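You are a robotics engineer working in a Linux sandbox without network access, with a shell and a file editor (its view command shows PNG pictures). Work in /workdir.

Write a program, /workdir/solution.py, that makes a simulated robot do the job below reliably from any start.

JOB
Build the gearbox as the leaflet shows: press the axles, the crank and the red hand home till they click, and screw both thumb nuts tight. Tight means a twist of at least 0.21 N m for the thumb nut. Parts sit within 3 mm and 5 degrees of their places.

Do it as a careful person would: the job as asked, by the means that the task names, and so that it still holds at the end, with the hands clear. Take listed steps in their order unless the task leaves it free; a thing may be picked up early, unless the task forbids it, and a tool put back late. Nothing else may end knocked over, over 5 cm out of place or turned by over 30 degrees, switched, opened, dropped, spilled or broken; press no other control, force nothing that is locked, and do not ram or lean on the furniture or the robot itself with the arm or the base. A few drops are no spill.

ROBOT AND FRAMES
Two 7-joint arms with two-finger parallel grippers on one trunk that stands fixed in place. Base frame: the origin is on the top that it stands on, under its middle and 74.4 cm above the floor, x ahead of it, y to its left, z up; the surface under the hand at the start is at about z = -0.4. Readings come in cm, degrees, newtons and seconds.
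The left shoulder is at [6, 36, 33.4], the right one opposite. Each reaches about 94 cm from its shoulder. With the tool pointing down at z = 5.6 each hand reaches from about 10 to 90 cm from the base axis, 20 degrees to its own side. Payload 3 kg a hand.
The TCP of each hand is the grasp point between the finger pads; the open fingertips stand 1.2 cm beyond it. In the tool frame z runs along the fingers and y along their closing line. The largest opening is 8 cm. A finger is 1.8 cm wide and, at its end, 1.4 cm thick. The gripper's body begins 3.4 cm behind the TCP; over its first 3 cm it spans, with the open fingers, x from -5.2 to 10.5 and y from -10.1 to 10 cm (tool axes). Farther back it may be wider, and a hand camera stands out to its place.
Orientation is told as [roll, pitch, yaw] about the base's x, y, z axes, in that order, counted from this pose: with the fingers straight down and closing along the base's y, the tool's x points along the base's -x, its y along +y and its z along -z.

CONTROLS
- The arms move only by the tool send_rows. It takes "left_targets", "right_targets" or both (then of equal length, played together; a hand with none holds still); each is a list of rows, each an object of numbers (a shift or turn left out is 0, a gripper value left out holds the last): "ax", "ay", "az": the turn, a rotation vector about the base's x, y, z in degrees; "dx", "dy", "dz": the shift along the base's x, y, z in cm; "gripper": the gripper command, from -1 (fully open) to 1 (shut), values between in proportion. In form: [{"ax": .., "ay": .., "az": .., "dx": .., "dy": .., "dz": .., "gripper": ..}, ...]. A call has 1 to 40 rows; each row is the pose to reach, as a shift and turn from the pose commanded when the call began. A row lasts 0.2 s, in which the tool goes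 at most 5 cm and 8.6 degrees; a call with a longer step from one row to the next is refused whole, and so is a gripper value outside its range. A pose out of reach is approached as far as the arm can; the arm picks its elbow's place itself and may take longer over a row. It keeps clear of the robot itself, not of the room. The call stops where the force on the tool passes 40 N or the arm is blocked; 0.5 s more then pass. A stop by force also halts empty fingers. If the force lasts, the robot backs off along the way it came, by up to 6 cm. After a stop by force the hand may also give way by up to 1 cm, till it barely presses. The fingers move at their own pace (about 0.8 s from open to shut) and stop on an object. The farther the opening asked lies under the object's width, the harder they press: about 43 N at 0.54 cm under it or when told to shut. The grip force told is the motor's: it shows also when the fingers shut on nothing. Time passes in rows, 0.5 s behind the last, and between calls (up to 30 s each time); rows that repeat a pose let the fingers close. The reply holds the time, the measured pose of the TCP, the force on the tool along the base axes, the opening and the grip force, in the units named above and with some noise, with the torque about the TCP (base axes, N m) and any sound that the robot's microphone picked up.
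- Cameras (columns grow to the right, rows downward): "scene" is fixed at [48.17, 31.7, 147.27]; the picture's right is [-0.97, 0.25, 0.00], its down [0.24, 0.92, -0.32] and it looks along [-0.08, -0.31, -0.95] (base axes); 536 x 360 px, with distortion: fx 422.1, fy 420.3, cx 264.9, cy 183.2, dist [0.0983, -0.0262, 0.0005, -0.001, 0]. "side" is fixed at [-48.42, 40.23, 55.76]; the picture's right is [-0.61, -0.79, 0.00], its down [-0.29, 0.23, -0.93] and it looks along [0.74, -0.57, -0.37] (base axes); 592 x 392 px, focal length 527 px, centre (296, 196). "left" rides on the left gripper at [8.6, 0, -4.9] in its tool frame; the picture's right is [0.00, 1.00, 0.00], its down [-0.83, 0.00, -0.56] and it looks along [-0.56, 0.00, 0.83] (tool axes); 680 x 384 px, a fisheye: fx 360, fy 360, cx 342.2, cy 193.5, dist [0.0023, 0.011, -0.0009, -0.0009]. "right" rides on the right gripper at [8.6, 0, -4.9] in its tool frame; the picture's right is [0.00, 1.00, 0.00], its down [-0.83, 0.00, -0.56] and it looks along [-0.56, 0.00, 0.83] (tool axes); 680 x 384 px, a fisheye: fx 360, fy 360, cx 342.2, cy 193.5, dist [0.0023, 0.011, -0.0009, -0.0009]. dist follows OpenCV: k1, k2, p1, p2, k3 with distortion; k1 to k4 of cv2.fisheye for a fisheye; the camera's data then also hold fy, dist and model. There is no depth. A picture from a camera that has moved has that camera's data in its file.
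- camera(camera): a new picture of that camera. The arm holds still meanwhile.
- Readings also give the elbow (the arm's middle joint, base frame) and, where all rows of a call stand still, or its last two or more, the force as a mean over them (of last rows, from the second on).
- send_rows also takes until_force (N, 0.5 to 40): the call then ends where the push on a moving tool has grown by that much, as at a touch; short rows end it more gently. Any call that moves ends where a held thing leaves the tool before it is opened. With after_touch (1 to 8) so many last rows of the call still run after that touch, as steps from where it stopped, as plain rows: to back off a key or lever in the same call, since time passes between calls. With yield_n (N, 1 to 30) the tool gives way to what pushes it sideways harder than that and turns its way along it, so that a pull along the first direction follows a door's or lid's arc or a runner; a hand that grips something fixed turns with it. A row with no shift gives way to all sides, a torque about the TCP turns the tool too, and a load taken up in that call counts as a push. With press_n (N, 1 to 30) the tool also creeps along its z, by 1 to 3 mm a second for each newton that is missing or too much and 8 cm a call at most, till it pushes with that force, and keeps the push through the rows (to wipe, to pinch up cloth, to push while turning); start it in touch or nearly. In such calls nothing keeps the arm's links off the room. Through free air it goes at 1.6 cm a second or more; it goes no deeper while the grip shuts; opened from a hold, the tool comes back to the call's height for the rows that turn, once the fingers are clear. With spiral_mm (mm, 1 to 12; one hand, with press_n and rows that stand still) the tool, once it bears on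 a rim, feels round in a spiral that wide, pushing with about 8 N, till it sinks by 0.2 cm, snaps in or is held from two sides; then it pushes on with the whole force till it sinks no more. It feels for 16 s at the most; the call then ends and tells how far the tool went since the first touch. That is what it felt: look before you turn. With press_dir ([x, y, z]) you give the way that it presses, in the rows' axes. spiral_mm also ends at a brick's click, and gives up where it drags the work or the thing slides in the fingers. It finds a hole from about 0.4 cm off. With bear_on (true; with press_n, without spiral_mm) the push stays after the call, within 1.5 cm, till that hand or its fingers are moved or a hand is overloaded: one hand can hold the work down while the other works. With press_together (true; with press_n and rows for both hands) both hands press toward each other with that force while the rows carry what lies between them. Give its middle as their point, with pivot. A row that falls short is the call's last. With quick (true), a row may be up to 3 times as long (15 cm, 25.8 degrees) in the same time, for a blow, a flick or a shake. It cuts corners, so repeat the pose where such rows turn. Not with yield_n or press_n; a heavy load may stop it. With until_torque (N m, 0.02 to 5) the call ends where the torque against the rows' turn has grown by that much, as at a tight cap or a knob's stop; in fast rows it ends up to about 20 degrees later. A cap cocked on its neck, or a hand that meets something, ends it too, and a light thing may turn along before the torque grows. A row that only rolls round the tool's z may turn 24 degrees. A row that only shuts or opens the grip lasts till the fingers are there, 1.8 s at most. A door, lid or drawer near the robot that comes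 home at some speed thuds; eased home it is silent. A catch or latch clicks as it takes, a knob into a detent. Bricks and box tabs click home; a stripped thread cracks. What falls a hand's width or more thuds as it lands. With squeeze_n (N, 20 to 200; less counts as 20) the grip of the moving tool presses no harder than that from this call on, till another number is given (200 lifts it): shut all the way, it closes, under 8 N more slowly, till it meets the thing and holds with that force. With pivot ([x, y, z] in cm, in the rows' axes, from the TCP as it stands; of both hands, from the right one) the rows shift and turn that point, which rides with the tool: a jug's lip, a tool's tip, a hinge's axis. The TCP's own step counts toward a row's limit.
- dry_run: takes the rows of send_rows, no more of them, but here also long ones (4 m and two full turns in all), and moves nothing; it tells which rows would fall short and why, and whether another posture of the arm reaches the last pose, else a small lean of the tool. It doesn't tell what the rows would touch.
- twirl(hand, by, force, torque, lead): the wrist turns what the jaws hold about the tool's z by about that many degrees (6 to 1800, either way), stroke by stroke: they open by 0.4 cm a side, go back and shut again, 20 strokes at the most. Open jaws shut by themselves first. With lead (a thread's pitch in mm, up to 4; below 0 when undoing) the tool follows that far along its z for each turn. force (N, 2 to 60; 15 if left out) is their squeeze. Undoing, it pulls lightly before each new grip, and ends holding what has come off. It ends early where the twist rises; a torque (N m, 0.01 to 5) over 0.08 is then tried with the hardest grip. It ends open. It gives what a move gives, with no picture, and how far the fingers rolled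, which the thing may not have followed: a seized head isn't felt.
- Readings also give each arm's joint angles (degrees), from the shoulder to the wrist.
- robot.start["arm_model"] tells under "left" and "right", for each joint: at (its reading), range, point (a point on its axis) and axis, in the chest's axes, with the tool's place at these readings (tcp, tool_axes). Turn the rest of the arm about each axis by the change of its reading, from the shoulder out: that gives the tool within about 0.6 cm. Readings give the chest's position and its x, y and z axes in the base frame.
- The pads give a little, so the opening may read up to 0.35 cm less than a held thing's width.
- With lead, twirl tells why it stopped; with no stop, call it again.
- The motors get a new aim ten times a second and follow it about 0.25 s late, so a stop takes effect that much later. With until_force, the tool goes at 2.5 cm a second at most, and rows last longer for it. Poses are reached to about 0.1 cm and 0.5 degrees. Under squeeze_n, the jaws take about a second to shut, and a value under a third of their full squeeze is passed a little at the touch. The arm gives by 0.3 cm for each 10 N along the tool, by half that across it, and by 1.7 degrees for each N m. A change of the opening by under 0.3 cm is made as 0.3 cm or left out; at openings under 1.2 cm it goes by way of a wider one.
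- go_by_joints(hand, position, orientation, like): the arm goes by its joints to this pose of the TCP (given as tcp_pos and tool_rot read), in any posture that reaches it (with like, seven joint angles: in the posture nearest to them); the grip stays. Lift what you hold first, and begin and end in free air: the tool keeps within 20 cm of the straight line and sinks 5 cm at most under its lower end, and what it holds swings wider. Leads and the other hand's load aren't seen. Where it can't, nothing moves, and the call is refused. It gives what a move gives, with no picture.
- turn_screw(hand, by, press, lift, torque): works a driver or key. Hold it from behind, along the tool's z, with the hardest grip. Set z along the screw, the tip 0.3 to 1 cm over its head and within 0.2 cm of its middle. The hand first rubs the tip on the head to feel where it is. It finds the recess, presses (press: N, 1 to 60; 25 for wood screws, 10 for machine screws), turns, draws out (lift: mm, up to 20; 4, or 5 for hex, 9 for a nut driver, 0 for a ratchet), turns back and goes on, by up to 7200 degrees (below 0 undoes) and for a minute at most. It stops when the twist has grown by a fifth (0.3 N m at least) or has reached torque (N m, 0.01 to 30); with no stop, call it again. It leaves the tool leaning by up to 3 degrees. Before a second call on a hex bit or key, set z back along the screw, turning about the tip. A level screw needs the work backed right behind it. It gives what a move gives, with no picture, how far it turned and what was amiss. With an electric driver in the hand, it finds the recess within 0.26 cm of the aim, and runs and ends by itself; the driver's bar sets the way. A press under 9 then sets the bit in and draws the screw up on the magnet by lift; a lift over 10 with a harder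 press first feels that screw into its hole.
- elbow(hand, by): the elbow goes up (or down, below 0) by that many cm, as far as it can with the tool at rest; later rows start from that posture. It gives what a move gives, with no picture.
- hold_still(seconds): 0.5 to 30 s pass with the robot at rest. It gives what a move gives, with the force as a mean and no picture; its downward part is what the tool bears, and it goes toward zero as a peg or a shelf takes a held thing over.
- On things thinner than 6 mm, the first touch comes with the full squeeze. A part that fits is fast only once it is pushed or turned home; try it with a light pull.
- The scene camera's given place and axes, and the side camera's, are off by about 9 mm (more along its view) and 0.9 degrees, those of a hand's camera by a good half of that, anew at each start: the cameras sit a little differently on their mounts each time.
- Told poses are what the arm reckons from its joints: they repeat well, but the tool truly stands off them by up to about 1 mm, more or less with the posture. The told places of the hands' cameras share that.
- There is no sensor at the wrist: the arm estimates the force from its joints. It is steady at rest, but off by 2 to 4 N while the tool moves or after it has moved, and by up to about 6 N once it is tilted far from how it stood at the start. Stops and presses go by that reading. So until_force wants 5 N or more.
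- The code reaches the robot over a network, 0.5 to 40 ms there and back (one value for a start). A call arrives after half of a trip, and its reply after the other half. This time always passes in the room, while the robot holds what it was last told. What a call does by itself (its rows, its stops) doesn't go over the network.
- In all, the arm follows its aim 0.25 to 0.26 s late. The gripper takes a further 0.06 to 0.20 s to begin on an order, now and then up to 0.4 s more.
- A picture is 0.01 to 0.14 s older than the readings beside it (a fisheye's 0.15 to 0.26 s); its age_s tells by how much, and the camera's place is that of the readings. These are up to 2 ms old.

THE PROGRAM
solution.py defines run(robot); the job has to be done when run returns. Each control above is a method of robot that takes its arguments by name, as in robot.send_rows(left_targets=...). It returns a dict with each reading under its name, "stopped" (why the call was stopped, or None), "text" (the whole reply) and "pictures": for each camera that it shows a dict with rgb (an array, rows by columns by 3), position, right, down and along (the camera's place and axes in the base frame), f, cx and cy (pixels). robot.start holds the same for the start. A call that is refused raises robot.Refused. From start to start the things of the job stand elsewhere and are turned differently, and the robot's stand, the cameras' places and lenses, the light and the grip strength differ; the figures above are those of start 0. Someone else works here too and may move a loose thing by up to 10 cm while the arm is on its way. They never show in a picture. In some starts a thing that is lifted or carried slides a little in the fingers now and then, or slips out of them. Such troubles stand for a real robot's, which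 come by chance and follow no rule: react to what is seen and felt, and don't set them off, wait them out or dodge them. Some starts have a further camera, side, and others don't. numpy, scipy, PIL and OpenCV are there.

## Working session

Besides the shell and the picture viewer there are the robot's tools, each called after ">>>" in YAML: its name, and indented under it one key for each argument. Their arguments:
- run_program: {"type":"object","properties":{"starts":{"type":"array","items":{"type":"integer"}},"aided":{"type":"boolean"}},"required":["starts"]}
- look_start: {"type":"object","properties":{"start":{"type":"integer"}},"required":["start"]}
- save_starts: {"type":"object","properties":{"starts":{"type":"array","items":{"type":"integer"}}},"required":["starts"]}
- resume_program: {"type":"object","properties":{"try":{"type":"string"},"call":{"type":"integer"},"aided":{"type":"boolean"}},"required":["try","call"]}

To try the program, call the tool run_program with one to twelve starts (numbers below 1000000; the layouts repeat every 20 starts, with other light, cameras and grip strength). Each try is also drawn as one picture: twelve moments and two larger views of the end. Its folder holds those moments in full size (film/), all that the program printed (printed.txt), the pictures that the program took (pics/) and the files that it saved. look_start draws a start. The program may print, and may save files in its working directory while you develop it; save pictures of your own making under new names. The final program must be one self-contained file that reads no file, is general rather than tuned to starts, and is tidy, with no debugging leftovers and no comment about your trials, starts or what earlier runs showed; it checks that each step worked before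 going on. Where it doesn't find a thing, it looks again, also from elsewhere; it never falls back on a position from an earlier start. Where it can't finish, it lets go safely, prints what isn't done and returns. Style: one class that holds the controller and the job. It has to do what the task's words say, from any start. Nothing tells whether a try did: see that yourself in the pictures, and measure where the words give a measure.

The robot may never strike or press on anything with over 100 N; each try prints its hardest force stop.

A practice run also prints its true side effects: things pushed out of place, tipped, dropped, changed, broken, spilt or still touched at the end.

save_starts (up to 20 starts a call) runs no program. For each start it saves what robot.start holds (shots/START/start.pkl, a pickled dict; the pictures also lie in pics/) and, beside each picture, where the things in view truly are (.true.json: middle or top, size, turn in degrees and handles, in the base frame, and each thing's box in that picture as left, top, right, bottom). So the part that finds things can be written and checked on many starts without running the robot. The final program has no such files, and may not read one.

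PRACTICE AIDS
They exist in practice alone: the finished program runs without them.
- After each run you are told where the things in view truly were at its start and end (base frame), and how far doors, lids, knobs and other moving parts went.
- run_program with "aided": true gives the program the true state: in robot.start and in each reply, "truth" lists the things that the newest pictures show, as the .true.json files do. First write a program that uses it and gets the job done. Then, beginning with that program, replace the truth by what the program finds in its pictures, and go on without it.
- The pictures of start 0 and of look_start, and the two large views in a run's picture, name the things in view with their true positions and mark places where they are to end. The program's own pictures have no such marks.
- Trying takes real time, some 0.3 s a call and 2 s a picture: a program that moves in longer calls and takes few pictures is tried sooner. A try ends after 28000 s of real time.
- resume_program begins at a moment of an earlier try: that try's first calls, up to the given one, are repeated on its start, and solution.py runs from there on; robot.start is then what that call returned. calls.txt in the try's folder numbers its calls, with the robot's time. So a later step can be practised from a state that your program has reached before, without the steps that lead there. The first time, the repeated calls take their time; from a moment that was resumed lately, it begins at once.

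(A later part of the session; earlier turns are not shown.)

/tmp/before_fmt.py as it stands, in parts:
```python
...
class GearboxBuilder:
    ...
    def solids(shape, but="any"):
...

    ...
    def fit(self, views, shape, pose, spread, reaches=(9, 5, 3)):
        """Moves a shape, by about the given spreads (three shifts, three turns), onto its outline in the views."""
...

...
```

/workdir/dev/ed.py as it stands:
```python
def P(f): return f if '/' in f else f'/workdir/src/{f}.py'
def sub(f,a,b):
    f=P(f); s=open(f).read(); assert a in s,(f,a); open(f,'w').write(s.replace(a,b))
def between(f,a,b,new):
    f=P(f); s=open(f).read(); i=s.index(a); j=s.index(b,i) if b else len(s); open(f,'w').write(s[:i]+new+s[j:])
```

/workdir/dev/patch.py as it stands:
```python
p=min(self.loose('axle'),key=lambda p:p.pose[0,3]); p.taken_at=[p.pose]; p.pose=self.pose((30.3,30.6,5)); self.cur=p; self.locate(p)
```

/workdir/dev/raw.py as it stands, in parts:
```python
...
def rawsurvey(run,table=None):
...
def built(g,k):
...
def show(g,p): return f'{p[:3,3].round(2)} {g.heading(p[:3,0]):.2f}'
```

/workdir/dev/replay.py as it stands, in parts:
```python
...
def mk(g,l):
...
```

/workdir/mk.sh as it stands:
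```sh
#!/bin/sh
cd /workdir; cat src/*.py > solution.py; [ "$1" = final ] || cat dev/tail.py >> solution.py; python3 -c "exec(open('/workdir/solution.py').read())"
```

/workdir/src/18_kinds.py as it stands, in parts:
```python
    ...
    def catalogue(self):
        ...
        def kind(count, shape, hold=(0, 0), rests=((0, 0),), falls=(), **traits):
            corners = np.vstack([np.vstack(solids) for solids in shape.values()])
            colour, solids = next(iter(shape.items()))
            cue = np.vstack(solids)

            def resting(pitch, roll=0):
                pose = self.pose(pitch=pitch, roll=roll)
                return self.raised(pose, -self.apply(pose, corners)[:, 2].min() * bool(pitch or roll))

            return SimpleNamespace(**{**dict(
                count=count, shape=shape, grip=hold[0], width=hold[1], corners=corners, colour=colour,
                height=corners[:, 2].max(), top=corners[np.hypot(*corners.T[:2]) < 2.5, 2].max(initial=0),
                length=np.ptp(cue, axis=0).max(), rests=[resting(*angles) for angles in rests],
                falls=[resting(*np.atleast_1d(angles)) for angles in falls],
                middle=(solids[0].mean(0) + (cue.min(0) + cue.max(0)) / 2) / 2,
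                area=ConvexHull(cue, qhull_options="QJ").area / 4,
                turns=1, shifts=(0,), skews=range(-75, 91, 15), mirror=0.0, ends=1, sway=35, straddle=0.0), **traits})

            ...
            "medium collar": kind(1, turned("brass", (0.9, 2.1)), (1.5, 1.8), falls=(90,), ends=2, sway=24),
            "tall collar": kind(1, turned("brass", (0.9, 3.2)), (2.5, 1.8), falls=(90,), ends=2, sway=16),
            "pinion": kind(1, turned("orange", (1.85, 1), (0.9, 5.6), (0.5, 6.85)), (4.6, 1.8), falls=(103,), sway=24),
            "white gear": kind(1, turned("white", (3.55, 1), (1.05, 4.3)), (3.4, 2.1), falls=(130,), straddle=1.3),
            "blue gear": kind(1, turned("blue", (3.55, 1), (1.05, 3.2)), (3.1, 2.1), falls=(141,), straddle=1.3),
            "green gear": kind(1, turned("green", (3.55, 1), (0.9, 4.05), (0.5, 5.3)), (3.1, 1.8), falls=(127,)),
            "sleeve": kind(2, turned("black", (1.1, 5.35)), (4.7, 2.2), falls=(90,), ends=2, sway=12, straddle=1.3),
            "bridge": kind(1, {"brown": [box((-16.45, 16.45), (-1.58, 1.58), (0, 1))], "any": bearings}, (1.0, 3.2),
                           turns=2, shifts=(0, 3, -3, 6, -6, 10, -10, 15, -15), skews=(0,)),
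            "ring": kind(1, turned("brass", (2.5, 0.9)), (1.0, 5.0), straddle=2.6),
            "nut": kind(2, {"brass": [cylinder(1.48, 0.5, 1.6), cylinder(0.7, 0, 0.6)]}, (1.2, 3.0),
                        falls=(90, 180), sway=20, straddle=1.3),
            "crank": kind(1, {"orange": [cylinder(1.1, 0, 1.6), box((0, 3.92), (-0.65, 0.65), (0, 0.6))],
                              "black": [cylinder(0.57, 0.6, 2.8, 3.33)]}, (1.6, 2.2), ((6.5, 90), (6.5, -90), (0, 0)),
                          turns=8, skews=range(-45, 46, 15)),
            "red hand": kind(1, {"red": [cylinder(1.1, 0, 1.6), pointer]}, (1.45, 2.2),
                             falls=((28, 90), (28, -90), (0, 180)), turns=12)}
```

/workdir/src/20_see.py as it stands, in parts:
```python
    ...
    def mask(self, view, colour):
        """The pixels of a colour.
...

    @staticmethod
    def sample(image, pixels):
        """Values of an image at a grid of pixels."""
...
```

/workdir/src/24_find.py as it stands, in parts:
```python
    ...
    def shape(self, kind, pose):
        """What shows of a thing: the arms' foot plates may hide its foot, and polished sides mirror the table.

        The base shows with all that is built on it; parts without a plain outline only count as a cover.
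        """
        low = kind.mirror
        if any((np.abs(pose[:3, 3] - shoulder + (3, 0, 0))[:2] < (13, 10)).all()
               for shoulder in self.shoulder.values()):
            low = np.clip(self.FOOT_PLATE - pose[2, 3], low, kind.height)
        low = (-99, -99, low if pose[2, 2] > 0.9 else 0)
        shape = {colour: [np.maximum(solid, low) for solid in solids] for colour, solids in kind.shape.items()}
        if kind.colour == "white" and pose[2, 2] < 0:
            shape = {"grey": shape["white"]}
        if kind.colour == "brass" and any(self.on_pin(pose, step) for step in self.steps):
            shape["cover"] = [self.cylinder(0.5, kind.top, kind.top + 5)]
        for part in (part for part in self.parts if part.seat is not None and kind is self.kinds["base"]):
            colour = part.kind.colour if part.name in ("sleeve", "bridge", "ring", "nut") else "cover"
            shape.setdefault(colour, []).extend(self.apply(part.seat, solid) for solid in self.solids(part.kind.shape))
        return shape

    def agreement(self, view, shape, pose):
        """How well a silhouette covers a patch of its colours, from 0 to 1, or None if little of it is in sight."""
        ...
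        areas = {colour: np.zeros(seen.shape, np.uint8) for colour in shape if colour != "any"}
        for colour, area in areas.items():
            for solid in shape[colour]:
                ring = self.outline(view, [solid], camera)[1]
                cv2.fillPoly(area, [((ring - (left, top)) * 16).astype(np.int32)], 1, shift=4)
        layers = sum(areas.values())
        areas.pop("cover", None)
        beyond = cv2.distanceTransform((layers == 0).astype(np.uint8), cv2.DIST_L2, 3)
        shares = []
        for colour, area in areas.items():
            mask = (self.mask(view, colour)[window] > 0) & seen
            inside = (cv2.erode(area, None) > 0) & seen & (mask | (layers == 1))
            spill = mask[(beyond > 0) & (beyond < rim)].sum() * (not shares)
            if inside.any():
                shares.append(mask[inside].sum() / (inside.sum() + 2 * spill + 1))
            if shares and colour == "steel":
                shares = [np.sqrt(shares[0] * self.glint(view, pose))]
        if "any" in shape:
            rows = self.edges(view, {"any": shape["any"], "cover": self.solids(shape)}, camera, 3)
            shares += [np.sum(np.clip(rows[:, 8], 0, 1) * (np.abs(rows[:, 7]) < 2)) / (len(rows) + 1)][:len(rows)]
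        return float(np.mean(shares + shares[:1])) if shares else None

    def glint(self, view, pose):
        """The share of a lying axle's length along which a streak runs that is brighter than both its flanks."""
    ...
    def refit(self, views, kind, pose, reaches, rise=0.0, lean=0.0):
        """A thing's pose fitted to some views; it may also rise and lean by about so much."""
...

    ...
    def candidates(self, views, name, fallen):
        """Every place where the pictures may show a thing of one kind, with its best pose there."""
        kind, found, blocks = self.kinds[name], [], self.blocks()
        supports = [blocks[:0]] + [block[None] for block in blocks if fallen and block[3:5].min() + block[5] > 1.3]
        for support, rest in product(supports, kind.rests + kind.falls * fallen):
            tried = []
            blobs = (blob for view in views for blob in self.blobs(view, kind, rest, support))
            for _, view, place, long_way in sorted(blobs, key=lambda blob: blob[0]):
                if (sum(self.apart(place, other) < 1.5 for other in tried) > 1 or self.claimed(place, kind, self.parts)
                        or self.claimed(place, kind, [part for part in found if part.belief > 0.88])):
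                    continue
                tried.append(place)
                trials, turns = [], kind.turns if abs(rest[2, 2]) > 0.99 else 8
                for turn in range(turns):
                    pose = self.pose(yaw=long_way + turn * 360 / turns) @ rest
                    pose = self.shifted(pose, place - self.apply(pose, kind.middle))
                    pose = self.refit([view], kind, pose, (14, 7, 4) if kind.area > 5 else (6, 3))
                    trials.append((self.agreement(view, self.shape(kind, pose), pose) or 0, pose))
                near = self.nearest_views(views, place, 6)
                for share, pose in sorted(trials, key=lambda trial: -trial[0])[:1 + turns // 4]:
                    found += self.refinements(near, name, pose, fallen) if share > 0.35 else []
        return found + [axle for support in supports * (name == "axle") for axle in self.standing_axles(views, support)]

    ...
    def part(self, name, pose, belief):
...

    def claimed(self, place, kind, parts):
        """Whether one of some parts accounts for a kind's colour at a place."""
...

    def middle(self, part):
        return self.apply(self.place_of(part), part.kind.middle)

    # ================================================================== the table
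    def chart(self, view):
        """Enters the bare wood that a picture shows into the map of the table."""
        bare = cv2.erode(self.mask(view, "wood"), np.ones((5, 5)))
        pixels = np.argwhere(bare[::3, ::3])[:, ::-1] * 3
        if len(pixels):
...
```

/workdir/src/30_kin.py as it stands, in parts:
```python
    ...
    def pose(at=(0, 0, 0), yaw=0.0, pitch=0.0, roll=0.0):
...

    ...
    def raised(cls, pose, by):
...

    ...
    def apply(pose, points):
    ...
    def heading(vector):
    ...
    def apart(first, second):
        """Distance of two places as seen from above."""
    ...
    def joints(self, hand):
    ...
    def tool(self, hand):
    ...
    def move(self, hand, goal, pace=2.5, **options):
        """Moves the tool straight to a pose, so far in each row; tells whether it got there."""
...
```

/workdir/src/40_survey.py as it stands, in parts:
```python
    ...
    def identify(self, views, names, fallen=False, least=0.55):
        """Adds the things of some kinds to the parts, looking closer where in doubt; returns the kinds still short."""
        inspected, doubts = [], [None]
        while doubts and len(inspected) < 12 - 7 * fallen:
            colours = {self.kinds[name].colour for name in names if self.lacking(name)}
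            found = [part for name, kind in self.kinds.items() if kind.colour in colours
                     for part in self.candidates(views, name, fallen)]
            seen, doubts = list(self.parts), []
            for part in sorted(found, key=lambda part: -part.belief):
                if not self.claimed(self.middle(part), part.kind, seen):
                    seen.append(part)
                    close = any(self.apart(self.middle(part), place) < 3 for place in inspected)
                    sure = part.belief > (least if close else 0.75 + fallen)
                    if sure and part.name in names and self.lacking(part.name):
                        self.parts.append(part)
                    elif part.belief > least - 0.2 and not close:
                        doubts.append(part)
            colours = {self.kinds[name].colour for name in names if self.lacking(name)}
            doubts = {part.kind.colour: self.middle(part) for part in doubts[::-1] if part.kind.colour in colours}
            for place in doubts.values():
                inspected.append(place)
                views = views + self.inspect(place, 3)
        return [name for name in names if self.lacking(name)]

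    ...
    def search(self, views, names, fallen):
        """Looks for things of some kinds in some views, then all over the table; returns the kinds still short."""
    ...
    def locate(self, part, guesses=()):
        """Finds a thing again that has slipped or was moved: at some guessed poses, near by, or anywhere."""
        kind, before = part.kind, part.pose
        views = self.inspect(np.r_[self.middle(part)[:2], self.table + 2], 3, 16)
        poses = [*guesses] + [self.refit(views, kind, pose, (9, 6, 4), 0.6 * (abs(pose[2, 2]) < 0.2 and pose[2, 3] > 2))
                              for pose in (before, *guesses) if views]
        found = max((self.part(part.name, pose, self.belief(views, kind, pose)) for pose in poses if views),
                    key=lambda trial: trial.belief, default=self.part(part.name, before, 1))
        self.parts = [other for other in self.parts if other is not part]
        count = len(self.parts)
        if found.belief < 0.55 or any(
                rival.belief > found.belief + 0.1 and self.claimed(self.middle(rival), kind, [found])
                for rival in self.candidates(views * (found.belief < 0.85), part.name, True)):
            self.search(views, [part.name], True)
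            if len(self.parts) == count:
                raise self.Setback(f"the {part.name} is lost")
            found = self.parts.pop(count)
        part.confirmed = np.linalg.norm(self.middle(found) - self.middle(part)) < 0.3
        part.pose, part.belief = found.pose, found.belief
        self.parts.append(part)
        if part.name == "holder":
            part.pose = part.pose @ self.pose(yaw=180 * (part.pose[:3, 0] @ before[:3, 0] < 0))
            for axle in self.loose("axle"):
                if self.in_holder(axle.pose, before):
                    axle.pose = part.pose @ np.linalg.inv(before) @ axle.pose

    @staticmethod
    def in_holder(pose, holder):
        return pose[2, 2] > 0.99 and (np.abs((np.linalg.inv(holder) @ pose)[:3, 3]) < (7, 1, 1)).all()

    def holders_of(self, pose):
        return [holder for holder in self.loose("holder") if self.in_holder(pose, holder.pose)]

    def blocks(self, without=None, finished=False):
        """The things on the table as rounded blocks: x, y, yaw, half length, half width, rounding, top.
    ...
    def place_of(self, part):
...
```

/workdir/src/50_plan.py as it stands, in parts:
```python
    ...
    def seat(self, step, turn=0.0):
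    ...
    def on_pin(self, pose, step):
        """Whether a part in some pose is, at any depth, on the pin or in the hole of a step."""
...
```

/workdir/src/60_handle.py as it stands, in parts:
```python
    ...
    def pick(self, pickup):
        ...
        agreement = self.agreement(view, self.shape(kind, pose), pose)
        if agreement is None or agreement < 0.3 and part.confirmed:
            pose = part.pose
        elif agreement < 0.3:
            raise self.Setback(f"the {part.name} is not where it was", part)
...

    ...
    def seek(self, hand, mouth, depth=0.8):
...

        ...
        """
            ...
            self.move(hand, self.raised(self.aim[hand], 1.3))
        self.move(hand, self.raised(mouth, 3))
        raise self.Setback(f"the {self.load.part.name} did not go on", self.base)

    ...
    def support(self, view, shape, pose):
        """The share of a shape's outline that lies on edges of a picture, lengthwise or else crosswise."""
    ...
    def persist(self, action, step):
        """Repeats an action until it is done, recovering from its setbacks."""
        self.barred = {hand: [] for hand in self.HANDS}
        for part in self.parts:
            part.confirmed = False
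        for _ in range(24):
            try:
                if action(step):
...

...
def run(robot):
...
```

View /workdir/v/a.png

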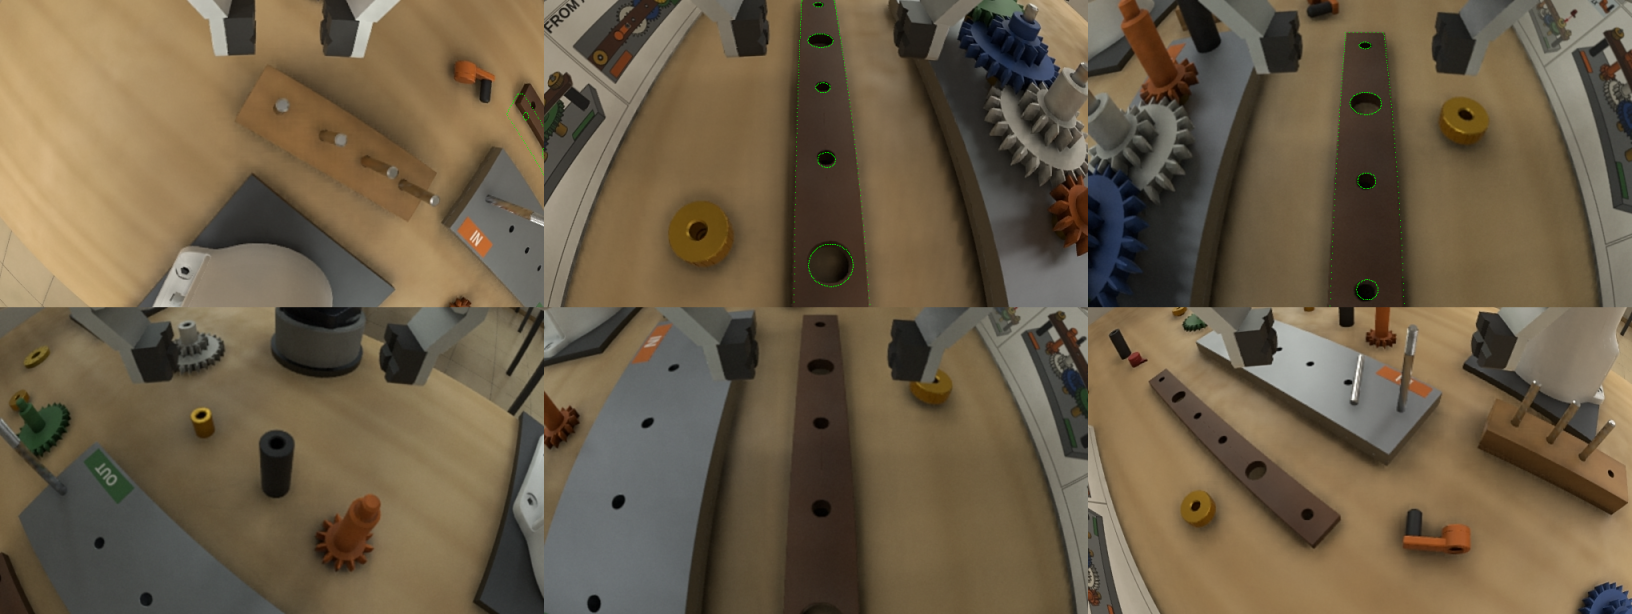

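```bash
cd /workdir && diff -r /tmp/src_052 src; cat dev/t_id.py; cat dev/t_sup.py; cat dev/t_loc.py; cat dev/fresh_hook.py; cat dev/ov.sh dev/lg.sh
```

```text
diff -r /tmp/src_052/20_see.py src/20_see.py
22c22
<         """How the table looks in a picture: at first its commonest warm colour just ahead of the robot."""
---
>         """How the table looks in a picture: at first, the colour just ahead that is a bit warmer than the fingers."""
28c28
<             wood, radii = np.array([0.21, 0.39, 4.4]), (0.2, 0.14, 0.1, 0.06)
---
>             wood, radii = np.median(tint[view.hidden > view.border], 0) + (0.15, 0.26, 0.3), (0.14, 0.1, 0.06)
from replay import *
from multiprocessing import Pool
def one(r):
    g,log=state(r); T=truth(log); S=[mk(g,l) for l in log if not l['cur']][4:]; t0=time.time()
    g.parts=[]
    found=sorted((p for n in g.kinds if n!='axle' for p in g.candidates(S,n,False)),key=lambda p:-p.belief)
    g.parts=[]; false=[]; seen=[]
    for p in found:
        if not any(g.apart(g.middle(p),g.middle(o))<1.5 for o in seen):
            seen.append(p); (g.parts if g.lacking(p.name) else false).append(p)
    h=[p for p in g.parts if p.name=='holder'][0]
    g.parts+=[g.part('axle',h.pose@g.pose((s,0,.6)),1) for s in (-6,-2,2,6)]
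    out=report(g,T)[0]
    return r,g.parts,false,out,time.time()-t0
if __name__=='__main__':
    R=Pool(2).map(one,[r for r in SURV if len(sys.argv)<2 or r[9:] in sys.argv[1:]]); B={}
    for r,P,F,out,t in R:
        print(r[9:],f'{t:.0f}s',out,'low',[f'{p.name}{p.pose[:2,3].round()} {p.belief:.2f}' for p in P if p.belief<.65],'false',[f'{p.name}{p.pose[:2,3].round()} {p.belief:.2f}' for p in F if p.belief>(.7 if p.name in('bridge','holder') else .55)])
        for p in P: B.setdefault(p.name,[]).append(p.belief)
    print({k:(round(min(v),2),round(float(np.median(v)),2)) for k,v in B.items()})
    pickle.dump(R,open('/workdir/data/id.pkl','wb'))
from replay import *
def restore(g,l):
    g.seating=l['seating']; g.table=l['table']; g.parts=[]
    for n,p,s in l['parts']: q=g.part(n,p,1); q.seat=s; g.parts.append(q)
    g.base=([q for q in g.parts if q.name=='base']+[None])[0]
def begin(run):
    g,log=load(run); S=pickle.load(open(f'/workdir/runs/{run}/states.pkl','rb')); st=pickle.loads(S[min(S)]); vars(g).update(st); return g,log
if __name__=='__main__':
  g,log=begin(sys.argv[1])
  for l in log:
    if l['by'].startswith('sight_base') and l['n']<int(sys.argv[2]):
        restore(g,l); v=mk(g,l); B=g.base.pose; sh=g.shape(g.base.kind,B); t=time.time()
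        if l['held'] is not None: sh['cover']=sh.get('cover',[])+[g.apply(np.linalg.inv(B)@l['tool']@l['held'],s) for s in g.solids(g.kinds[l['cur']].shape)]
        sp=(0.3,0.3,0.1,0,0,0.7); P0=g.fit([v],g.base.kind.shape,B,sp,(6,3,2)); P=g.fit([v],sh,B,sp,(6,3,2)); t=time.time()-t
        def tr(d):
            Q=P@g.pose(d); return g.support(v,sh,g.fit([v],sh,Q,sp,(6,3,2)))
        print(l['n'],l['cur'],l['held'] is not None,g.difference(P,P0)[[0,1,5]].round(2),round(g.support(v,sh,P),2),np.round([tr(d) for d in ((1,0,0),(-2,0,0),(5.45,0,0),(0,1,0),(0,-3,0))],2),f'{t:.1f}s')
from t_sup import *
from multiprocessing import Pool
def groups(run):
    g,log=begin(run); cur=[]
    for l in log+[None]:
        if l and l['cur'] and l['by'].split('<')[0] in('inspect','look_from'): cur.append(l)
        elif cur: yield g,cur; cur=[]
def one(a):
    run,*names=a.split(','); out=[]; ims=[]
    for g,L in groups(run):
        name=L[0]['cur']
        if names and name not in names and str(L[0]['n']) not in names: continue
        restore(g,L[-1]); V=[mk(g,l) for l in L]; t=time.time()
        g.parts=[p for p in g.parts if p.name!=name or p.seat is not None or g.holders_of(p.pose)]
        T=[c for n,c,_ in truth(L) if n==name]; C=[]
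        for c in sorted(g.candidates(V,name,True),key=lambda p:-p.belief):
            if c.belief>.45 and not g.claimed(g.middle(c),c.kind,C): C.append(c)
        out.append(f"\n {L[0]['n']}({len(V)}v {time.time()-t:.0f}s) {name}:")
        for c in C[:4]:
            m=g.middle(c); ok=any(np.linalg.norm(m-x)<1.3 for x in T); out.append(f'{c.belief:.2f}{"T"*ok}@{m[0]:.0f},{m[1]:.0f},{m[2]-g.table:.1f}')
            ims.append(crop(g,g.nearest_views(V,m,1)[0],c.kind.shape,c.pose,128,None,10,f"{L[0]['n']} {c.belief:.2f}{'T'*ok}"))
    return run+' '.join(out),ims
if __name__=='__main__':
    R=Pool(2).map(one,sys.argv[1:],1)
    for r in R: print(r[0])
    sheet([i for r in R for i in r[1]][:50],10,'/workdir/v/b.png')
self.rng=np.random.default_rng(int(abs(self.table)*1e6)); self.drop=.3
#!/bin/sh
for d in /workdir/runs/$1_*; do echo "== $(basename $d) snaps $(grep -c snap $d/printed.txt) $(grep -o "'heard': '[a-z ,]*" $d/printed.txt | grep -v snap | cut -c11- | sort | uniq -c | xargs)"; grep -E "^Setback|^Stopped|^The gear|Traceback|DROP|located" $d/printed.txt | sed 's/  */ /g; s/Setback: //' | cut -c1-120 | uniq -c | sed 's/^ *1 //' | head -${2:-24}; done
#!/bin/sh
# lg.sh RUN FROM TO
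awk -v a=$2 -v b=$3 '/^    #/{n=substr($1,2)+0} n>=a&&n<=b' /workdir/runs/$1/printed.txt | sed "s/  */ /g; s/\[ /[/g; s/ \]/]/g; s/{.until_force.: /u/; s/the force on the tool changed[^{]*/PUSH/; s/the torque grew[^{]*/TORQUE/; s/'//g; s/ send / /" | cut -c1-150
```

```bash
cd /workdir && cat > /tmp/t.py <<'E'
import sys; sys.path.insert(0,'/workdir/dev')
from raw import *
g,L,high=rawsurvey('052_start117'); kb=g.kinds['bridge']
p=g.pose((40.2,11.67,-.89),-88.63)
v=mk(g,dict(L[128],opening=5)); print('tool',(np.linalg.inv(p)@v.tool)[:3,3],v.tool[:3,2])
for dz in (0,-.1,.1,.2):
  for d in (0,.3,-.3):
    q=g.refit([v],kb,p@g.pose((d,0,dz)),(24,14,8,5,4)); print('  ',d,dz,(np.linalg.inv(p)@q)[:2,3].round(2),g.agreement(v,kb.shape,q))
E
OMP_NUM_THREADS=1 python3 /tmp/t.py; grep -h -A12 "pick bridge" runs/04*/printed.txt runs/050*/printed.txt | grep agree | awk '{print $3}' | sort -n | xargs
```

```text
tool [-0.01  -0.003  8.357] [-0.001 -0.004 -1.   ]
   0 0 [-0.02  0.  ] 0.9689278537929757
   0.3 0 [-0.02  0.  ] 0.9689643746781046
   -0.3 0 [-0.02  0.  ] 0.9689276401540735
   0 -0.1 [-0.07  0.  ] 0.9558645624197347
   0.3 -0.1 [-0.07  0.  ] 0.9559424190357272
   -0.3 -0.1 [-0.07  0.  ] 0.9559115937669119
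   0 0.1 [0.04 0.01] 0.9635355489138696
   0.3 0.1 [0.04 0.01] 0.9637999714877786
   -0.3 0.1 [0.04 0.01] 0.9635844389827829
   0 0.2 [0.11 0.01] 0.9672678498648012
   0.3 0.2 [0.11 0.01] 0.9672854652588659
   -0.3 0.2 [0.11 0.01] 0.9673506780611141
None None 0.61 0.76 0.85 0.91 0.92 0.93 0.93 0.93 0.93 0.93 0.94 0.94 0.94 0.94 0.94 0.94 0.95 0.95 0.95 0.95 0.95 0.95 0.95 0.95 0.95 0.95 0.95 0.96 0.96 0.96 0.96 0.96 0.96 0.96 0.96 0.96 0.96 0.96 0.97 0.97 0.97 0.97 0.98 0.98 0.99
```

```bash
cd /workdir && python3 - <<'E'
import sys; sys.path.insert(0,'dev')
from ed import *
# base shape with everything on its pins
sub('24_find','''        for part in (part for part in self.parts if part.seat is not None and kind is self.kinds["base"]):
            colour = part.kind.colour if part.name in ("sleeve", "bridge", "ring", "nut") else "cover"
            shape.setdefault(colour, []).extend(self.apply(part.seat, solid) for solid in self.solids(part.kind.shape))
''','''        for part, step in product(self.parts, self.steps) if kind is self.kinds["base"] else ():
            if part.name == step.name and self.on_pin(self.place_of(part), step):
                colour = part.kind.colour if part.name in ("sleeve", "bridge", "ring", "nut") else "cover"
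                shape.setdefault(colour, []).extend(self.apply(self.seat(step), solid)
                                                    for solid in self.solids(part.kind.shape))
''')
sub('24_find','The base shows with all that is built on it;','The base shows with all that is on its pins;')
# the widest colour bounds the agreement
sub('24_find','''        shares = []
        for colour, area''','''        shares, widest = [], (0, 1.0)
        for colour, area''')
sub('24_find','''                shares = [np.sqrt(shares[0] * self.glint(view, pose))]
''','''                shares = [np.sqrt(shares[0] * self.glint(view, pose))]
''')
sub('24_find','''                shares.append(mask[inside].sum() / (inside.sum() + 2 * spill + 1))
            if shares and colour == "steel":
                shares = [np.sqrt(shares[0] * self.glint(view, pose))]
''','''                share = mask[inside].sum() / (inside.sum() + 2 * spill + 1)
                shares.append(np.sqrt(share * self.glint(view, pose)) if colour == "steel" else share)
                widest = max(widest, (inside.sum(), shares[-1]))
''')
sub('24_find','return float(np.mean(shares + shares[:1])) if shares else None','return float(min(np.mean(shares + shares[:1]), widest[1] + 0.1)) if shares else None')
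sub('24_find','''        kind, found, blocks = self.kinds[name], [], self.blocks()
''','''        kind, found, blocks, fallen = self.kinds[name], [], self.blocks(), fallen and name not in ("base", "holder")
''')
sub('24_find','''    def middle(self, part):
        return self.apply(self.place_of(part), part.kind.middle)
''','''    def middle(self, part):
        """The middle of the colour by which a part is found."""
        return self.apply(self.place_of(part), part.kind.middle)

    def centre(self, part):
        """The middle of a whole part."""
        return self.apply(self.place_of(part), (part.kind.corners.min(0) + part.kind.corners.max(0)) / 2)
''')
sub('40_survey','close = any(self.apart(self.middle(part), place)','close = any(self.apart(self.centre(part), place)')
sub('40_survey','doubts = {part.kind.colour: self.middle(part)','doubts = {part.kind.colour: self.centre(part)')
sub('40_survey','np.r_[self.middle(part)[:2], self.table + 2]','np.r_[self.centre(part)[:2], self.table + 2]')
sub('40_survey','''        count = len(self.parts)
        if found.belief < 0.55 or any(
                rival.belief > found.belief + 0.1 and self.claimed(self.middle(rival), kind, [found])
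''','''        count, overlap = len(self.parts), max(kind.length / 2, 1.4)
        if found.belief < 0.55 or any(
                rival.belief > found.belief + 0.1 and self.apart(self.middle(rival), self.middle(found)) < overlap
''')
between('40_survey','''        self.parts.append(part)
        if part.name == "holder":''','''    @staticmethod
    def in_holder''','''        if part.name == "holder":
            part.pose = part.pose @ self.pose(yaw=180 * (part.pose[:3, 0] @ before[:3, 0] < 0))
        for rider in riders:
            rider.pose = part.pose @ np.linalg.inv(before) @ rider.pose
        self.parts.append(part)

    def riders(self, thing):
        """The parts that move along with a thing: the axles in the holder, or what is on the base's pins."""
        return [part for part in self.parts if part is not thing and (
            thing.name == "holder" and self.in_holder(part.pose, thing.pose)
            or thing is self.base and any(self.on_pin(part.pose, step) for step in self.steps))]

''')
sub('40_survey','kind, before = part.kind, part.pose','kind, before, riders = part.kind, part.pose, self.riders(part)')
sub('60_handle','''agreement < 0.3 and part.confirmed:
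            pose = part.pose
        elif agreement < 0.3:''','''agreement < kind.match and part.confirmed:
            pose = part.pose
        elif agreement < kind.match:''')
sub('18_kinds','''                area=ConvexHull(cue, qhull_options="QJ").area / 4,
''','''                area=ConvexHull(cue, qhull_options="QJ").area / 4, match=0.3,
''')
sub('18_kinds','skews=(0,)),','skews=(0,), match=0.78),')
E
echo pass > dev/patch.py; ./mk.sh; awk 'length>120' src/*.py
cat > /tmp/t.py <<'E'
import sys; sys.path.insert(0,'/workdir/dev')
from raw import *
g,L,high=rawsurvey('052_start114'); print(show(g,g.base.pose),g.base.belief); built(g,14)
s=g.steps[14]; g.parts.append(g.part('bridge',g.base.pose@g.seat(s),1))
vs=[mk(g,L[n]) for n in (560,563,566,569,576,580)]; k=g.base.kind
v=mk(g,dict(L[555],opening=0)); sh=g.shape(k,g.base.pose); pose=g.fit([v], sh, g.base.pose, (0.3, 0.3, 0.1, 0, 0, 0.7), (6, 3, 2)); print('support',g.support(v,sh,pose),show(g,pose))
print([g.agreement(v,g.shape(k,g.base.pose),g.base.pose) for v in vs])
g.parts=g.parts[1:]
for n in (3,6):
    for c in sorted(g.candidates(vs[:n],'base',True),key=lambda c:-c.belief)[:4]: print(n,show(g,c.pose),round(c.belief,2))
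g,L,high=rawsurvey('052_start117'); print(show(g,g.base.pose),g.base.belief); built(g,14); B0=g.base.pose.copy()
b=g.part('bridge',g.pose((42.1,9.9,g.table),-88.4),1); g.parts.append(b)
def fake(ns): g.inspect=lambda *a: (print('   inspect',a[0]),[mk(g,L[n]) for n in ns])[1]
g.sweep=lambda s: (print('   sweep'),[])[1]
fake((689,692,696)); g.locate(b,[b.pose]); print('bridge',show(g,b.pose),b.belief)
fake((699,702,705))
for d in ((0,0,0),(1,0,0),(3,0,0),(-5,0,0),(0,2,0),(0,-5,0),(7,7,0)):
    g.base.pose=B0@g.pose(d); g.locate(g.base); print('base',d,show(g,g.base.pose),g.base.belief)
E
OMP_NUM_THREADS=1 python3 /tmp/t.py
```

```text
[15.82  2.06 -0.77] -98.74 0.9929322553044961
support 0.8625637822028422 [15.82  2.11 -0.74] -98.76
[0.9475508072301289, None, None, None, None, 0.9465582268990734]
3 [ 12.9  -17.27  -0.76] 81.34 0.6
3 [ 16.76 -42.06  -0.79] 88.46 0.55
3 [ 12.65 -19.13  -0.75] 81.42 0.51
3 [  6.38 -14.61  -0.78] 79.75 0.4
6 [15.89  2.09 -0.72] -98.63 0.96
6 [ 13.17 -15.94  -0.71] 81.43 0.65
6 [ 12.69 -19.13  -0.73] 81.46 0.61
6 [ 12.96 -17.21  -0.71] 81.37 0.61
[29.56 10.81 -0.86] -88.08 0.9459425159716887
   inspect [42.1    9.9    1.136]
   inspect [42.147 11.386 -0.359]
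bridge [42.15 11.39 -0.86] -88.32 0.9242490984101641
   inspect [29.56  10.813  1.136]
base (0, 0, 0) [29.55 10.88 -0.86] -87.52 0.9350772754836364
   inspect [29.593  9.814  1.136]
base (1, 0, 0) [29.55 10.88 -0.86] -87.52 0.935114593005468
   inspect [29.66   7.815  1.136]
   inspect [29.548 10.874  1.125]
base (3, 0, 0) [29.55 10.87 -0.9 ] -87.50 0.9331657301832754
   inspect [29.393 15.81   1.136]
   inspect [29.548 10.874  1.125]
base (-5, 0, 0) [29.55 10.87 -0.9 ] -87.50 0.9331898033657502
   inspect [31.559 10.88   1.136]
   inspect [29.548 10.874  1.125]
base (0, 2, 0) [29.55 10.87 -0.9 ] -87.50 0.9331418380827735
   inspect [24.562 10.646  1.136]
   inspect [29.548 10.874  1.125]
base (0, -5, 0) [29.55 10.87 -0.9 ] -87.50 0.9331899844477229
   inspect [36.79   4.051  1.136]
   inspect [29.548 10.874  1.125]
base (7, 7, 0) [29.55 10.87 -0.9 ] -87.50 0.9331880767788941
```

```bash
cd /workdir && cat > /tmp/t.py <<'E'
import glob,re
out=[]
for f in sorted(glob.glob('runs/0[3-5]*/printed.txt')):
    s=open(f).read(); m=re.search(r'STEP 14 .*?base \[.*?\] (\S+)\n(.*?)STEP 15 .*?base \[.*?\] (\S+)',s,re.S)
    if m:
        b=m[2]; last=b[b.rfind('pick bridge'):]
        out.append(f"{f.split('/')[1][1:].replace('_start','/')}:{last.split()[2][0]}{last.count('force on the tool changed')}{'!'*b.count('did not go on')}")
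print(' '.join(out))
E
python3 /tmp/t.py; grep -c "bridge did not" runs/043*/printed.txt runs/052*/printed.txt | grep -v ":0"
cat > /tmp/t.py <<'E'
import sys; sys.path.insert(0,'/workdir/dev')
from raw import *
from multiprocessing import Pool
def one(run):
    try:
        g,L,high=rawsurvey(run); vs=[mk(g,l) for l in list(L.values())[4:30] if abs(l['tool'][2,3]-16)<.3][:8]; r=[]
        for h in g.HANDS: r.append(g.heading(g.refit([v for v in vs if v.hand==h],g.base.kind,g.base.pose,(6,3,2))[:3,0]))
        return f'{run[9:]} {r[0]-r[1]:.2f} b{g.base.belief:.2f}'
    except Exception as e: return run+' '+repr(e)[:40]
print(Pool(2).map(one,[os.path.basename(d) for d in sorted(glob.glob('runs/043*')+glob.glob('runs/052*'))]))
E
OMP_NUM_THREADS=1 python3 /tmp/t.py
```

```text
runs/052_start117/printed.txt:17
['100 0.44 b0.99', '101 0.12 b0.99', '102 0.33 b0.99', '103 0.11 b0.99', '104 -0.00 b0.99', '105 0.12 b0.98', '106 0.37 b0.99', '107 0.34 b0.99', '108 0.21 b0.99', '110 0.35 b0.99', '111 0.05 b0.98', '112 0.29 b0.99', '113 0.30 b0.95', '114 0.06 b0.99', '115 0.17 b0.99', '116 -0.01 b0.99', '117 0.47 b0.95', '118 0.16 b0.96', '119 0.02 b0.99', '120 0.11 b0.99', '121 0.01 b0.99', '122 0.39 b0.98', '123 -0.15 b0.99', '124 -0.07 b0.99']Traceback (most recent call last):
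  File "/tmp/t.py", line 7, in <module>
    out.append(f"{f.split('/')[1][1:].replace('_start','/')}:{last.split()[2][0]}{last.count('force on the tool changed')}{'!'*b.count('did not go on')}")
                                                              ~~~~~~~~~~~~^^^
IndexError: list index out of range
```

```bash
cd /workdir && cat > /tmp/t.py <<'E'
import glob,re
out=[]
for f in sorted(glob.glob('runs/0[3-5]*/printed.txt')):
    s=open(f).read(); m=re.search(r'STEP 14 .*?base \[.*?\] (\S+)\n(.*?)STEP 15 .*?base \[.*?\] (\S+)',s,re.S)
    if m and 'pick bridge' in m[2]:
        b=m[2]; last=b[b.rfind('pick bridge'):]
        out.append(f"{f.split('/')[1][1:].replace('_start','/')}:{last.split()[2][0]}{last.count('force on the tool changed')}{'!'*b.count('did not go on')}")
print(' '.join(out))
E
python3 /tmp/t.py
```

```text
34/20:l5 34/3:r2 39/10:l2 39/21:l3 39/23:r2 39/24:r2 39/25:r2 39/35:l3 41/2:l2 41/21:l2 41/41:r2 41/5:r2 41/6:r3 42/12:r2 42/15:r2 42/21:l3 42/7:r3 43/100:l2 43/101:l4 43/102:l6 43/103:r2 43/104:r5 43/105:r4 43/106:r6 43/108:r2 43/110:r2 43/111:l2 43/112:r4 47/107:r4 48/107:r2 49/31:r2 50/40:l2 50/42:l2 50/55:r3 50/56:l2 50/58:l2
```

```bash
cd /workdir && python3 - <<'E'
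import sys; sys.path.insert(0,'dev')
from ed import *
sub('60_handle','''        self.move(hand, self.raised(mouth, 3))
        raise''','''        self.barred[hand].append(self.joints(hand))
        self.move(hand, self.raised(mouth, 3))
        raise''')
sub('60_handle','''        """Repeats an action until it is done, recovering from its setbacks."""
        self.barred = {hand: [] for hand in self.HANDS}
        for part in self.parts:
            part.confirmed = False
        for _ in range(24):
''','''        """Repeats an action until it is done, recovering from setbacks; a posture that failed is barred for a while."""
        for part in self.parts:
            part.confirmed = False
        for tries in range(24):
            if tries % 8 == 0:
                self.barred = {hand: [] for hand in self.HANDS}
''')
E
./mk.sh; awk 'length>120' src/*.py; OMP_NUM_THREADS=1 timeout 570 python3 dev/t_id.py | cut -c1-260
```

```text
20 12s [] low [] false ['holder[35.  7.] 0.72', 'base[ 22. -22.] 0.67']
21 12s [] low [] false ['bridge[ 40. -15.] 0.72', 'white gear[13. 30.] 0.56']
22 14s [] low [] false ['bridge[42. -6.] 0.72', 'base[ 35. -14.] 0.57', 'white gear[ 13. -42.] 0.57']
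23 12s [] low [] false ['base[31. 11.] 0.82', 'base[31. 23.] 0.63', 'base[34. 27.] 0.58', 'medium collar[ 53. -13.] 0.56']
24 13s [] low [] false ['bridge[42.  7.] 0.72', 'base[33. 28.] 0.70', 'base[31.  8.] 0.62', 'base[75. 20.] 0.60', 'base[36. 17.] 0.59', 'base[74. 17.] 0.56']
25 12s [] low [] false ['base[37. 35.] 0.71']
26 11s [] low [] false ['base[13. 13.] 0.67', 'base[22.  9.] 0.62']
27 12s [] low [] false ['bridge[40. 10.] 0.72', 'base[32. 32.] 0.61']
28 12s [] low [] false ['bridge[42. 10.] 0.76', 'base[33. 22.] 0.62']
30 13s [] low [] false []
31 12s [] low [] false ['holder[50. 45.] 0.73', 'base[ 7. 26.] 0.64', 'base[25. 29.] 0.63', 'base[14. 27.] 0.61', 'base[14. 30.] 0.58', 'base[ 65. -16.] 0.57', 'white gear[ 13. -29.] 0.55']
32 15s [] low [] false ['bridge[45. 11.] 0.71', 'base[31. 18.] 0.66', 'base[16. 33.] 0.56']
33 14s [] low [] false ['base[67.  7.] 0.63', 'base[67.  4.] 0.62']
34 12s [] low [] false ['bridge[ 62. -14.] 0.72', 'base[15.  6.] 0.61', 'sleeve[-39. -20.] 0.58']
35 11s ['blue gear@[19. 49.] 0.5', 'axle@[23. 37.] 0.5'] low [] false ['base[22.  7.] 0.55']
36 14s [] low [] false ['holder[26. 30.] 0.76', 'base[27. 13.] 0.64', 'base[31. 17.] 0.62', 'base[ 24. -17.] 0.60', 'white gear[13. 29.] 0.60']
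37 11s [] low [] false []
38 10s [] low [] false ['base[25. -6.] 0.61']
39 10s [] low [] false ['holder[29. 32.] 0.75', 'bridge[12. 21.] 0.72', 'base[24. -3.] 0.63', 'white gear[13. 29.] 0.60', 'white gear[ 13. -29.] 0.57', 'base[34. -1.] 0.56']
{'nut': (np.float64(0.73), 0.98), 'base': (np.float64(0.95), 1.0), 'crank': (np.float64(0.76), 0.88), 'ring': (np.float64(0.92), 0.94), 'short collar': (np.float64(0.75), 0.93), 'medium collar': (np.float64(0.73), 0.94), 'holder': (np.float64(0.83), 0.88), 'gr
```

>>> run_program:
  starts: [114,117,119]
  aided: true

```text
start 114: the program ran to its end; ended at 1694 s after 864 calls; force stops 1, the hardest at 40 N; side effects: none; picture: runs/053_start114/film.png
truly, at the start (base frame, cm): gearbox base middle [15.9, 2.1, 4.6], turned -99.0 degrees; short brass collar middle [25.1, -6.1, -0.3], turned -21.0 degrees; short brass collar middle [30.2, -25.7, -0.3], turned 59.0 degrees; medium brass collar middle [47.1, -28.6, 0.3], turned -82.0 degrees; tall brass collar middle [41.0, -33.4, 0.8], turned -15.0 degrees; input pinion middle [34.2, 39.6, 2.7], turned -106.0 degrees; double gear middle [30.1, -40.0, 1.4], turned -43.0 degrees; double gear middle [34.1, 21.4, 0.8], turned 36.0 degrees; output gear middle [1.0, -14.4, 1.9], turned 173.0 degrees; pillar sleeve middle [19.1, 46.1, 1.9], turned 9.0 degrees; pillar sleeve middle [37.6, 3.9, 1.9], turned -98.0 degrees; wooden bridge middle [56.5, -15.9, -0.3], turned -159.0 degrees; scale ring middle [20.4, -31.3, -0.3], turned 31.0 degrees; steel axle middle [18.7, 35.2, 3.6], turned 165.0 degrees; steel axle middle [17.7, 31.4, 3.6], turned 165.0 degrees; steel axle middle [16.7, 27.5, 3.6], turned 165.0 degrees
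truly, at the end (base frame, cm): gearbox base middle [15.9, 2.0, 4.6], turned -99.0 degrees; short brass collar middle [17.2, 10.0, 1.7], turned 11.0 degrees; short brass collar middle [16.4, 4.7, 1.7], turned 79.0 degrees; medium brass collar middle [15.4, -0.8, 2.3], turned 94.0 degrees; tall brass collar middle [14.6, -6.1, 2.8], turned -38.0 degrees; input pinion middle [17.2, 10.0, 5.7], turned -33.0 degrees; double gear middle [16.3, 4.7, 4.4], turned 47.0 degrees; double gear middle [15.5, -0.8, 4.9], turned 11.0 degrees; output gear middle [14.6, -6.2, 7.1], turned 113.0 degrees; pillar sleeve middle [13.6, -12.3, 3.9], turned -38.0 degrees; pillar sleeve middle [18.1, 16.2, 3.9], turned -2.0 degrees; wooden bridge middle [15.9, 1.9, 7.1], turned -99.0 degrees; scale ring middle [14.6, -6.2, 8.0], turned -3.0 degrees; steel axle middle [15.5, -0.7, 3.8], turned 156.0 degrees; steel axle middle [14.6, -6.1, 3.8], turned 171.0 degrees; steel axle middle [16.3, 4.6, 3.8], turned -99.0 degrees

start 117: the program ran to its end; ended at 1922 s after 1019 calls; force stops 0; side effects: none; picture: runs/053_start117/film.png
truly, at the start (base frame, cm): gearbox base middle [29.6, 10.8, 4.5], turned -88.0 degrees; short brass collar middle [54.4, -18.8, -0.4], turned -12.0 degrees; short brass collar middle [44.0, -33.5, -0.4], turned 148.0 degrees; medium brass collar middle [17.2, -0.3, 0.2], turned 78.0 degrees; tall brass collar middle [58.3, -22.5, 0.7], turned -174.0 degrees; input pinion middle [18.0, 14.9, 2.6], turned -39.0 degrees; double gear middle [10.3, -10.7, 1.3], turned -156.0 degrees; double gear middle [34.5, 52.8, 0.7], turned -139.0 degrees; output gear middle [29.6, -15.6, 1.8], turned -74.0 degrees; pillar sleeve middle [17.4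, 8.1, 1.8], turned 143.0 degrees; pillar sleeve middle [44.4, -21.5, 1.8], turned -110.0 degrees; wooden bridge middle [40.3, 11.6, -0.4], turned -89.0 degrees; scale ring middle [25.3, -36.0, -0.4], turned -145.0 degrees; steel axle middle [21.3, 46.8, 3.5], turned -170.0 degrees; steel axle middle [22.1, 42.9, 3.5], turned -170.0 degrees; steel axle middle [22.8, 39.0, 3.5], turned -170.0 degrees
truly, at the end (base frame, cm): gearbox base middle [29.6, 10.8, 4.5], turned -88.0 degrees; short brass collar middle [29.3, 19.0, 1.6], turned -136.0 degrees; medium brass collar middle [29.7, 8.1, 2.2], turned -10.0 degrees; tall brass collar middle [29.8, 2.7, 2.7], turned -130.0 degrees; input pinion middle [29.3, 19.0, 5.6], turned -25.0 degrees; double gear middle [29.5, 13.5, 4.3], turned 92.0 degrees; double gear middle [29.7, 8.1, 4.8], turned 151.0 degrees; output gear middle [29.9, 2.7, 7.0], turned -27.0 degrees; pillar sleeve middle [30.0, -3.7, 3.8], turned 101.0 degrees; pillar sleeve middle [29.1, 25.3, 3.8], turned -99.0 degrees; wooden bridge middle [29.6, 10.8, 7.0], turned -88.0 degrees; scale ring middle [29.9, 2.7, 7.9], turned 139.0 degrees; steel axle middle [29.3, 19.0, 3.7], turned 122.0 degrees; steel axle middle [29.5, 13.6, 3.7], turned 118.0 degrees; steel axle middle [29.7, 8.1, 3.7], turned 107.0 degrees; steel axle middle [29.9, 2.7, 3.7], turned -72.0 degrees

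start 119: the program ran to its end; ended at 1574 s after 842 calls; force stops 3, the hardest at 40 N; side effects: none; picture: runs/053_start119/film.png
truly, at the start (base frame, cm): gearbox base middle [31.0, 3.9, 5.3], turned 81.0 degrees; short brass collar middle [26.4, -34.9, 0.4], turned -86.0 degrees; short brass collar middle [24.3, -44.3, 0.4], turned 76.0 degrees; medium brass collar middle [14.1, -16.8, 0.9], turned -108.0 degrees; tall brass collar middle [47.7, -31.0, 1.5], turned 85.0 degrees; input pinion middle [36.1, 53.9, 3.3], turned 95.0 degrees; double gear middle [23.0, -19.4, 2.0], turned 100.0 degrees; double gear middle [46.9, 32.6, 1.5], turned 77.0 degrees; output gear middle [58.0, -21.4, 2.5], turned 80.0 degrees; pillar sleeve middle [50.4, 47.1, 2.6], turned -96.0 degrees; pillar sleeve middle [18.4, -30.7, 2.6], turned 155.0 degrees; wooden bridge middle [13.4, 9.8, 0.4], turned 97.0 degrees; scale ring middle [37.0, -25.4, 0.3], turned -172.0 degrees; steel axle middle [28.2, 40.2, 4.2], turned -176.0 degrees; steel axle middle [28.5, 36.2, 4.2], turned -176.0 degrees; steel axle middle [28.8, 32.2, 4.2], turned -176.0 degrees
truly, at the end (base frame, cm): gearbox base middle [30.9, 3.9, 5.3], turned 81.0 degrees; short brass collar middle [29.7, -4.2, 2.4], turned 15.0 degrees; medium brass collar middle [31.3, 6.6, 2.9], turned -138.0 degrees; tall brass collar middle [32.2, 12.0, 3.5], turned 136.0 degrees; input pinion middle [29.7, -4.2, 6.3], turned 84.0 degrees; double gear middle [30.6, 1.2, 5.0], turned 109.0 degrees; double gear middle [31.3, 6.6, 5.6], turned 26.0 degrees; output gear middle [32.1, 12.0, 7.7], turned 167.0 degrees; pillar sleeve middle [28.8, -10.4, 4.6], turned -175.0 degrees; pillar sleeve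 middle [33.2, 18.2, 4.6], turned 125.0 degrees; wooden bridge middle [30.9, 3.9, 7.7], turned 81.0 degrees; scale ring middle [32.1, 12.0, 8.7], turned -117.0 degrees; steel axle middle [32.2, 12.0, 4.4], turned 141.0 degrees; steel axle middle [31.3, 6.6, 4.4], turned -113.0 degrees; steel axle middle [30.5, 1.2, 4.4], turned 110.0 degrees; steel axle middle [29.7, -4.2, 4.4], turned -103.0 degrees
```

>>> save_starts:
  starts: [1000,1001,1002,1003,1004,1005,1006,1007,1008,1010,1011,1012,1013,1014,1015,1016,1017,1018,1019,1020]

```text
shots/1000: start.pkl, pics/000_scene.true.json, pics/000_right.true.json, pics/000_left.true.json, pics/000_side.true.json
shots/1001: start.pkl, pics/000_scene.true.json, pics/000_right.true.json, pics/000_left.true.json, pics/000_side.true.json
shots/1002: start.pkl, pics/000_scene.true.json, pics/000_right.true.json, pics/000_left.true.json, pics/000_side.true.json
shots/1003: start.pkl, pics/000_scene.true.json, pics/000_right.true.json, pics/000_left.true.json, pics/000_side.true.json
shots/1004: start.pkl, pics/000_scene.true.json, pics/000_right.true.json, pics/000_left.true.json, pics/000_side.true.json
shots/1005: start.pkl, pics/000_scene.true.json, pics/000_right.true.json, pics/000_left.true.json, pics/000_side.true.json
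shots/1006: start.pkl, pics/000_scene.true.json, pics/000_right.true.json, pics/000_left.true.json, pics/000_side.true.json
shots/1007: start.pkl, pics/000_scene.true.json, pics/000_right.true.json, pics/000_left.true.json, pics/000_side.true.json
shots/1008: start.pkl, pics/000_scene.true.json, pics/000_right.true.json, pics/000_left.true.json, pics/000_side.true.json
shots/1010: start.pkl, pics/000_scene.true.json, pics/000_right.true.json, pics/000_left.true.json, pics/000_side.true.json
shots/1011: start.pkl, pics/000_scene.true.json, pics/000_right.true.json, pics/000_left.true.json, pics/000_side.true.json
shots/1012: start.pkl, pics/000_scene.true.json, pics/000_right.true.json, pics/000_left.true.json, pics/000_side.true.json
shots/1013: start.pkl, pics/000_scene.true.json, pics/000_right.true.json, pics/000_left.true.json, pics/000_side.true.json
shots/1014: start.pkl, pics/000_scene.true.json, pics/000_right.true.json, pics/000_left.true.json, pics/000_side.true.json
shots/1015: start.pkl, pics/000_scene.true.json, pics/000_right.true.json, pics/000_left.true.json, pics/000_side.true.json
shots/1016: start.pkl, pics/000_scene.true.json, pics/000_right.true.json, pics/000_left.true.json, pics/000_side.true.json
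shots/1017: start.pkl, pics/000_scene.true.json, pics/000_right.true.json, pics/000_left.true.json, pics/000_side.true.json
shots/1018: start.pkl, pics/000_scene.true.json, pics/000_right.true.json, pics/000_left.true.json, pics/000_side.true.json
shots/1019: start.pkl, pics/000_scene.true.json, pics/000_right.true.json, pics/000_left.true.json, pics/000_side.true.json
shots/1020: start.pkl, pics/000_scene.true.json, pics/000_right.true.json, pics/000_left.true.json, pics/000_side.true.json
```

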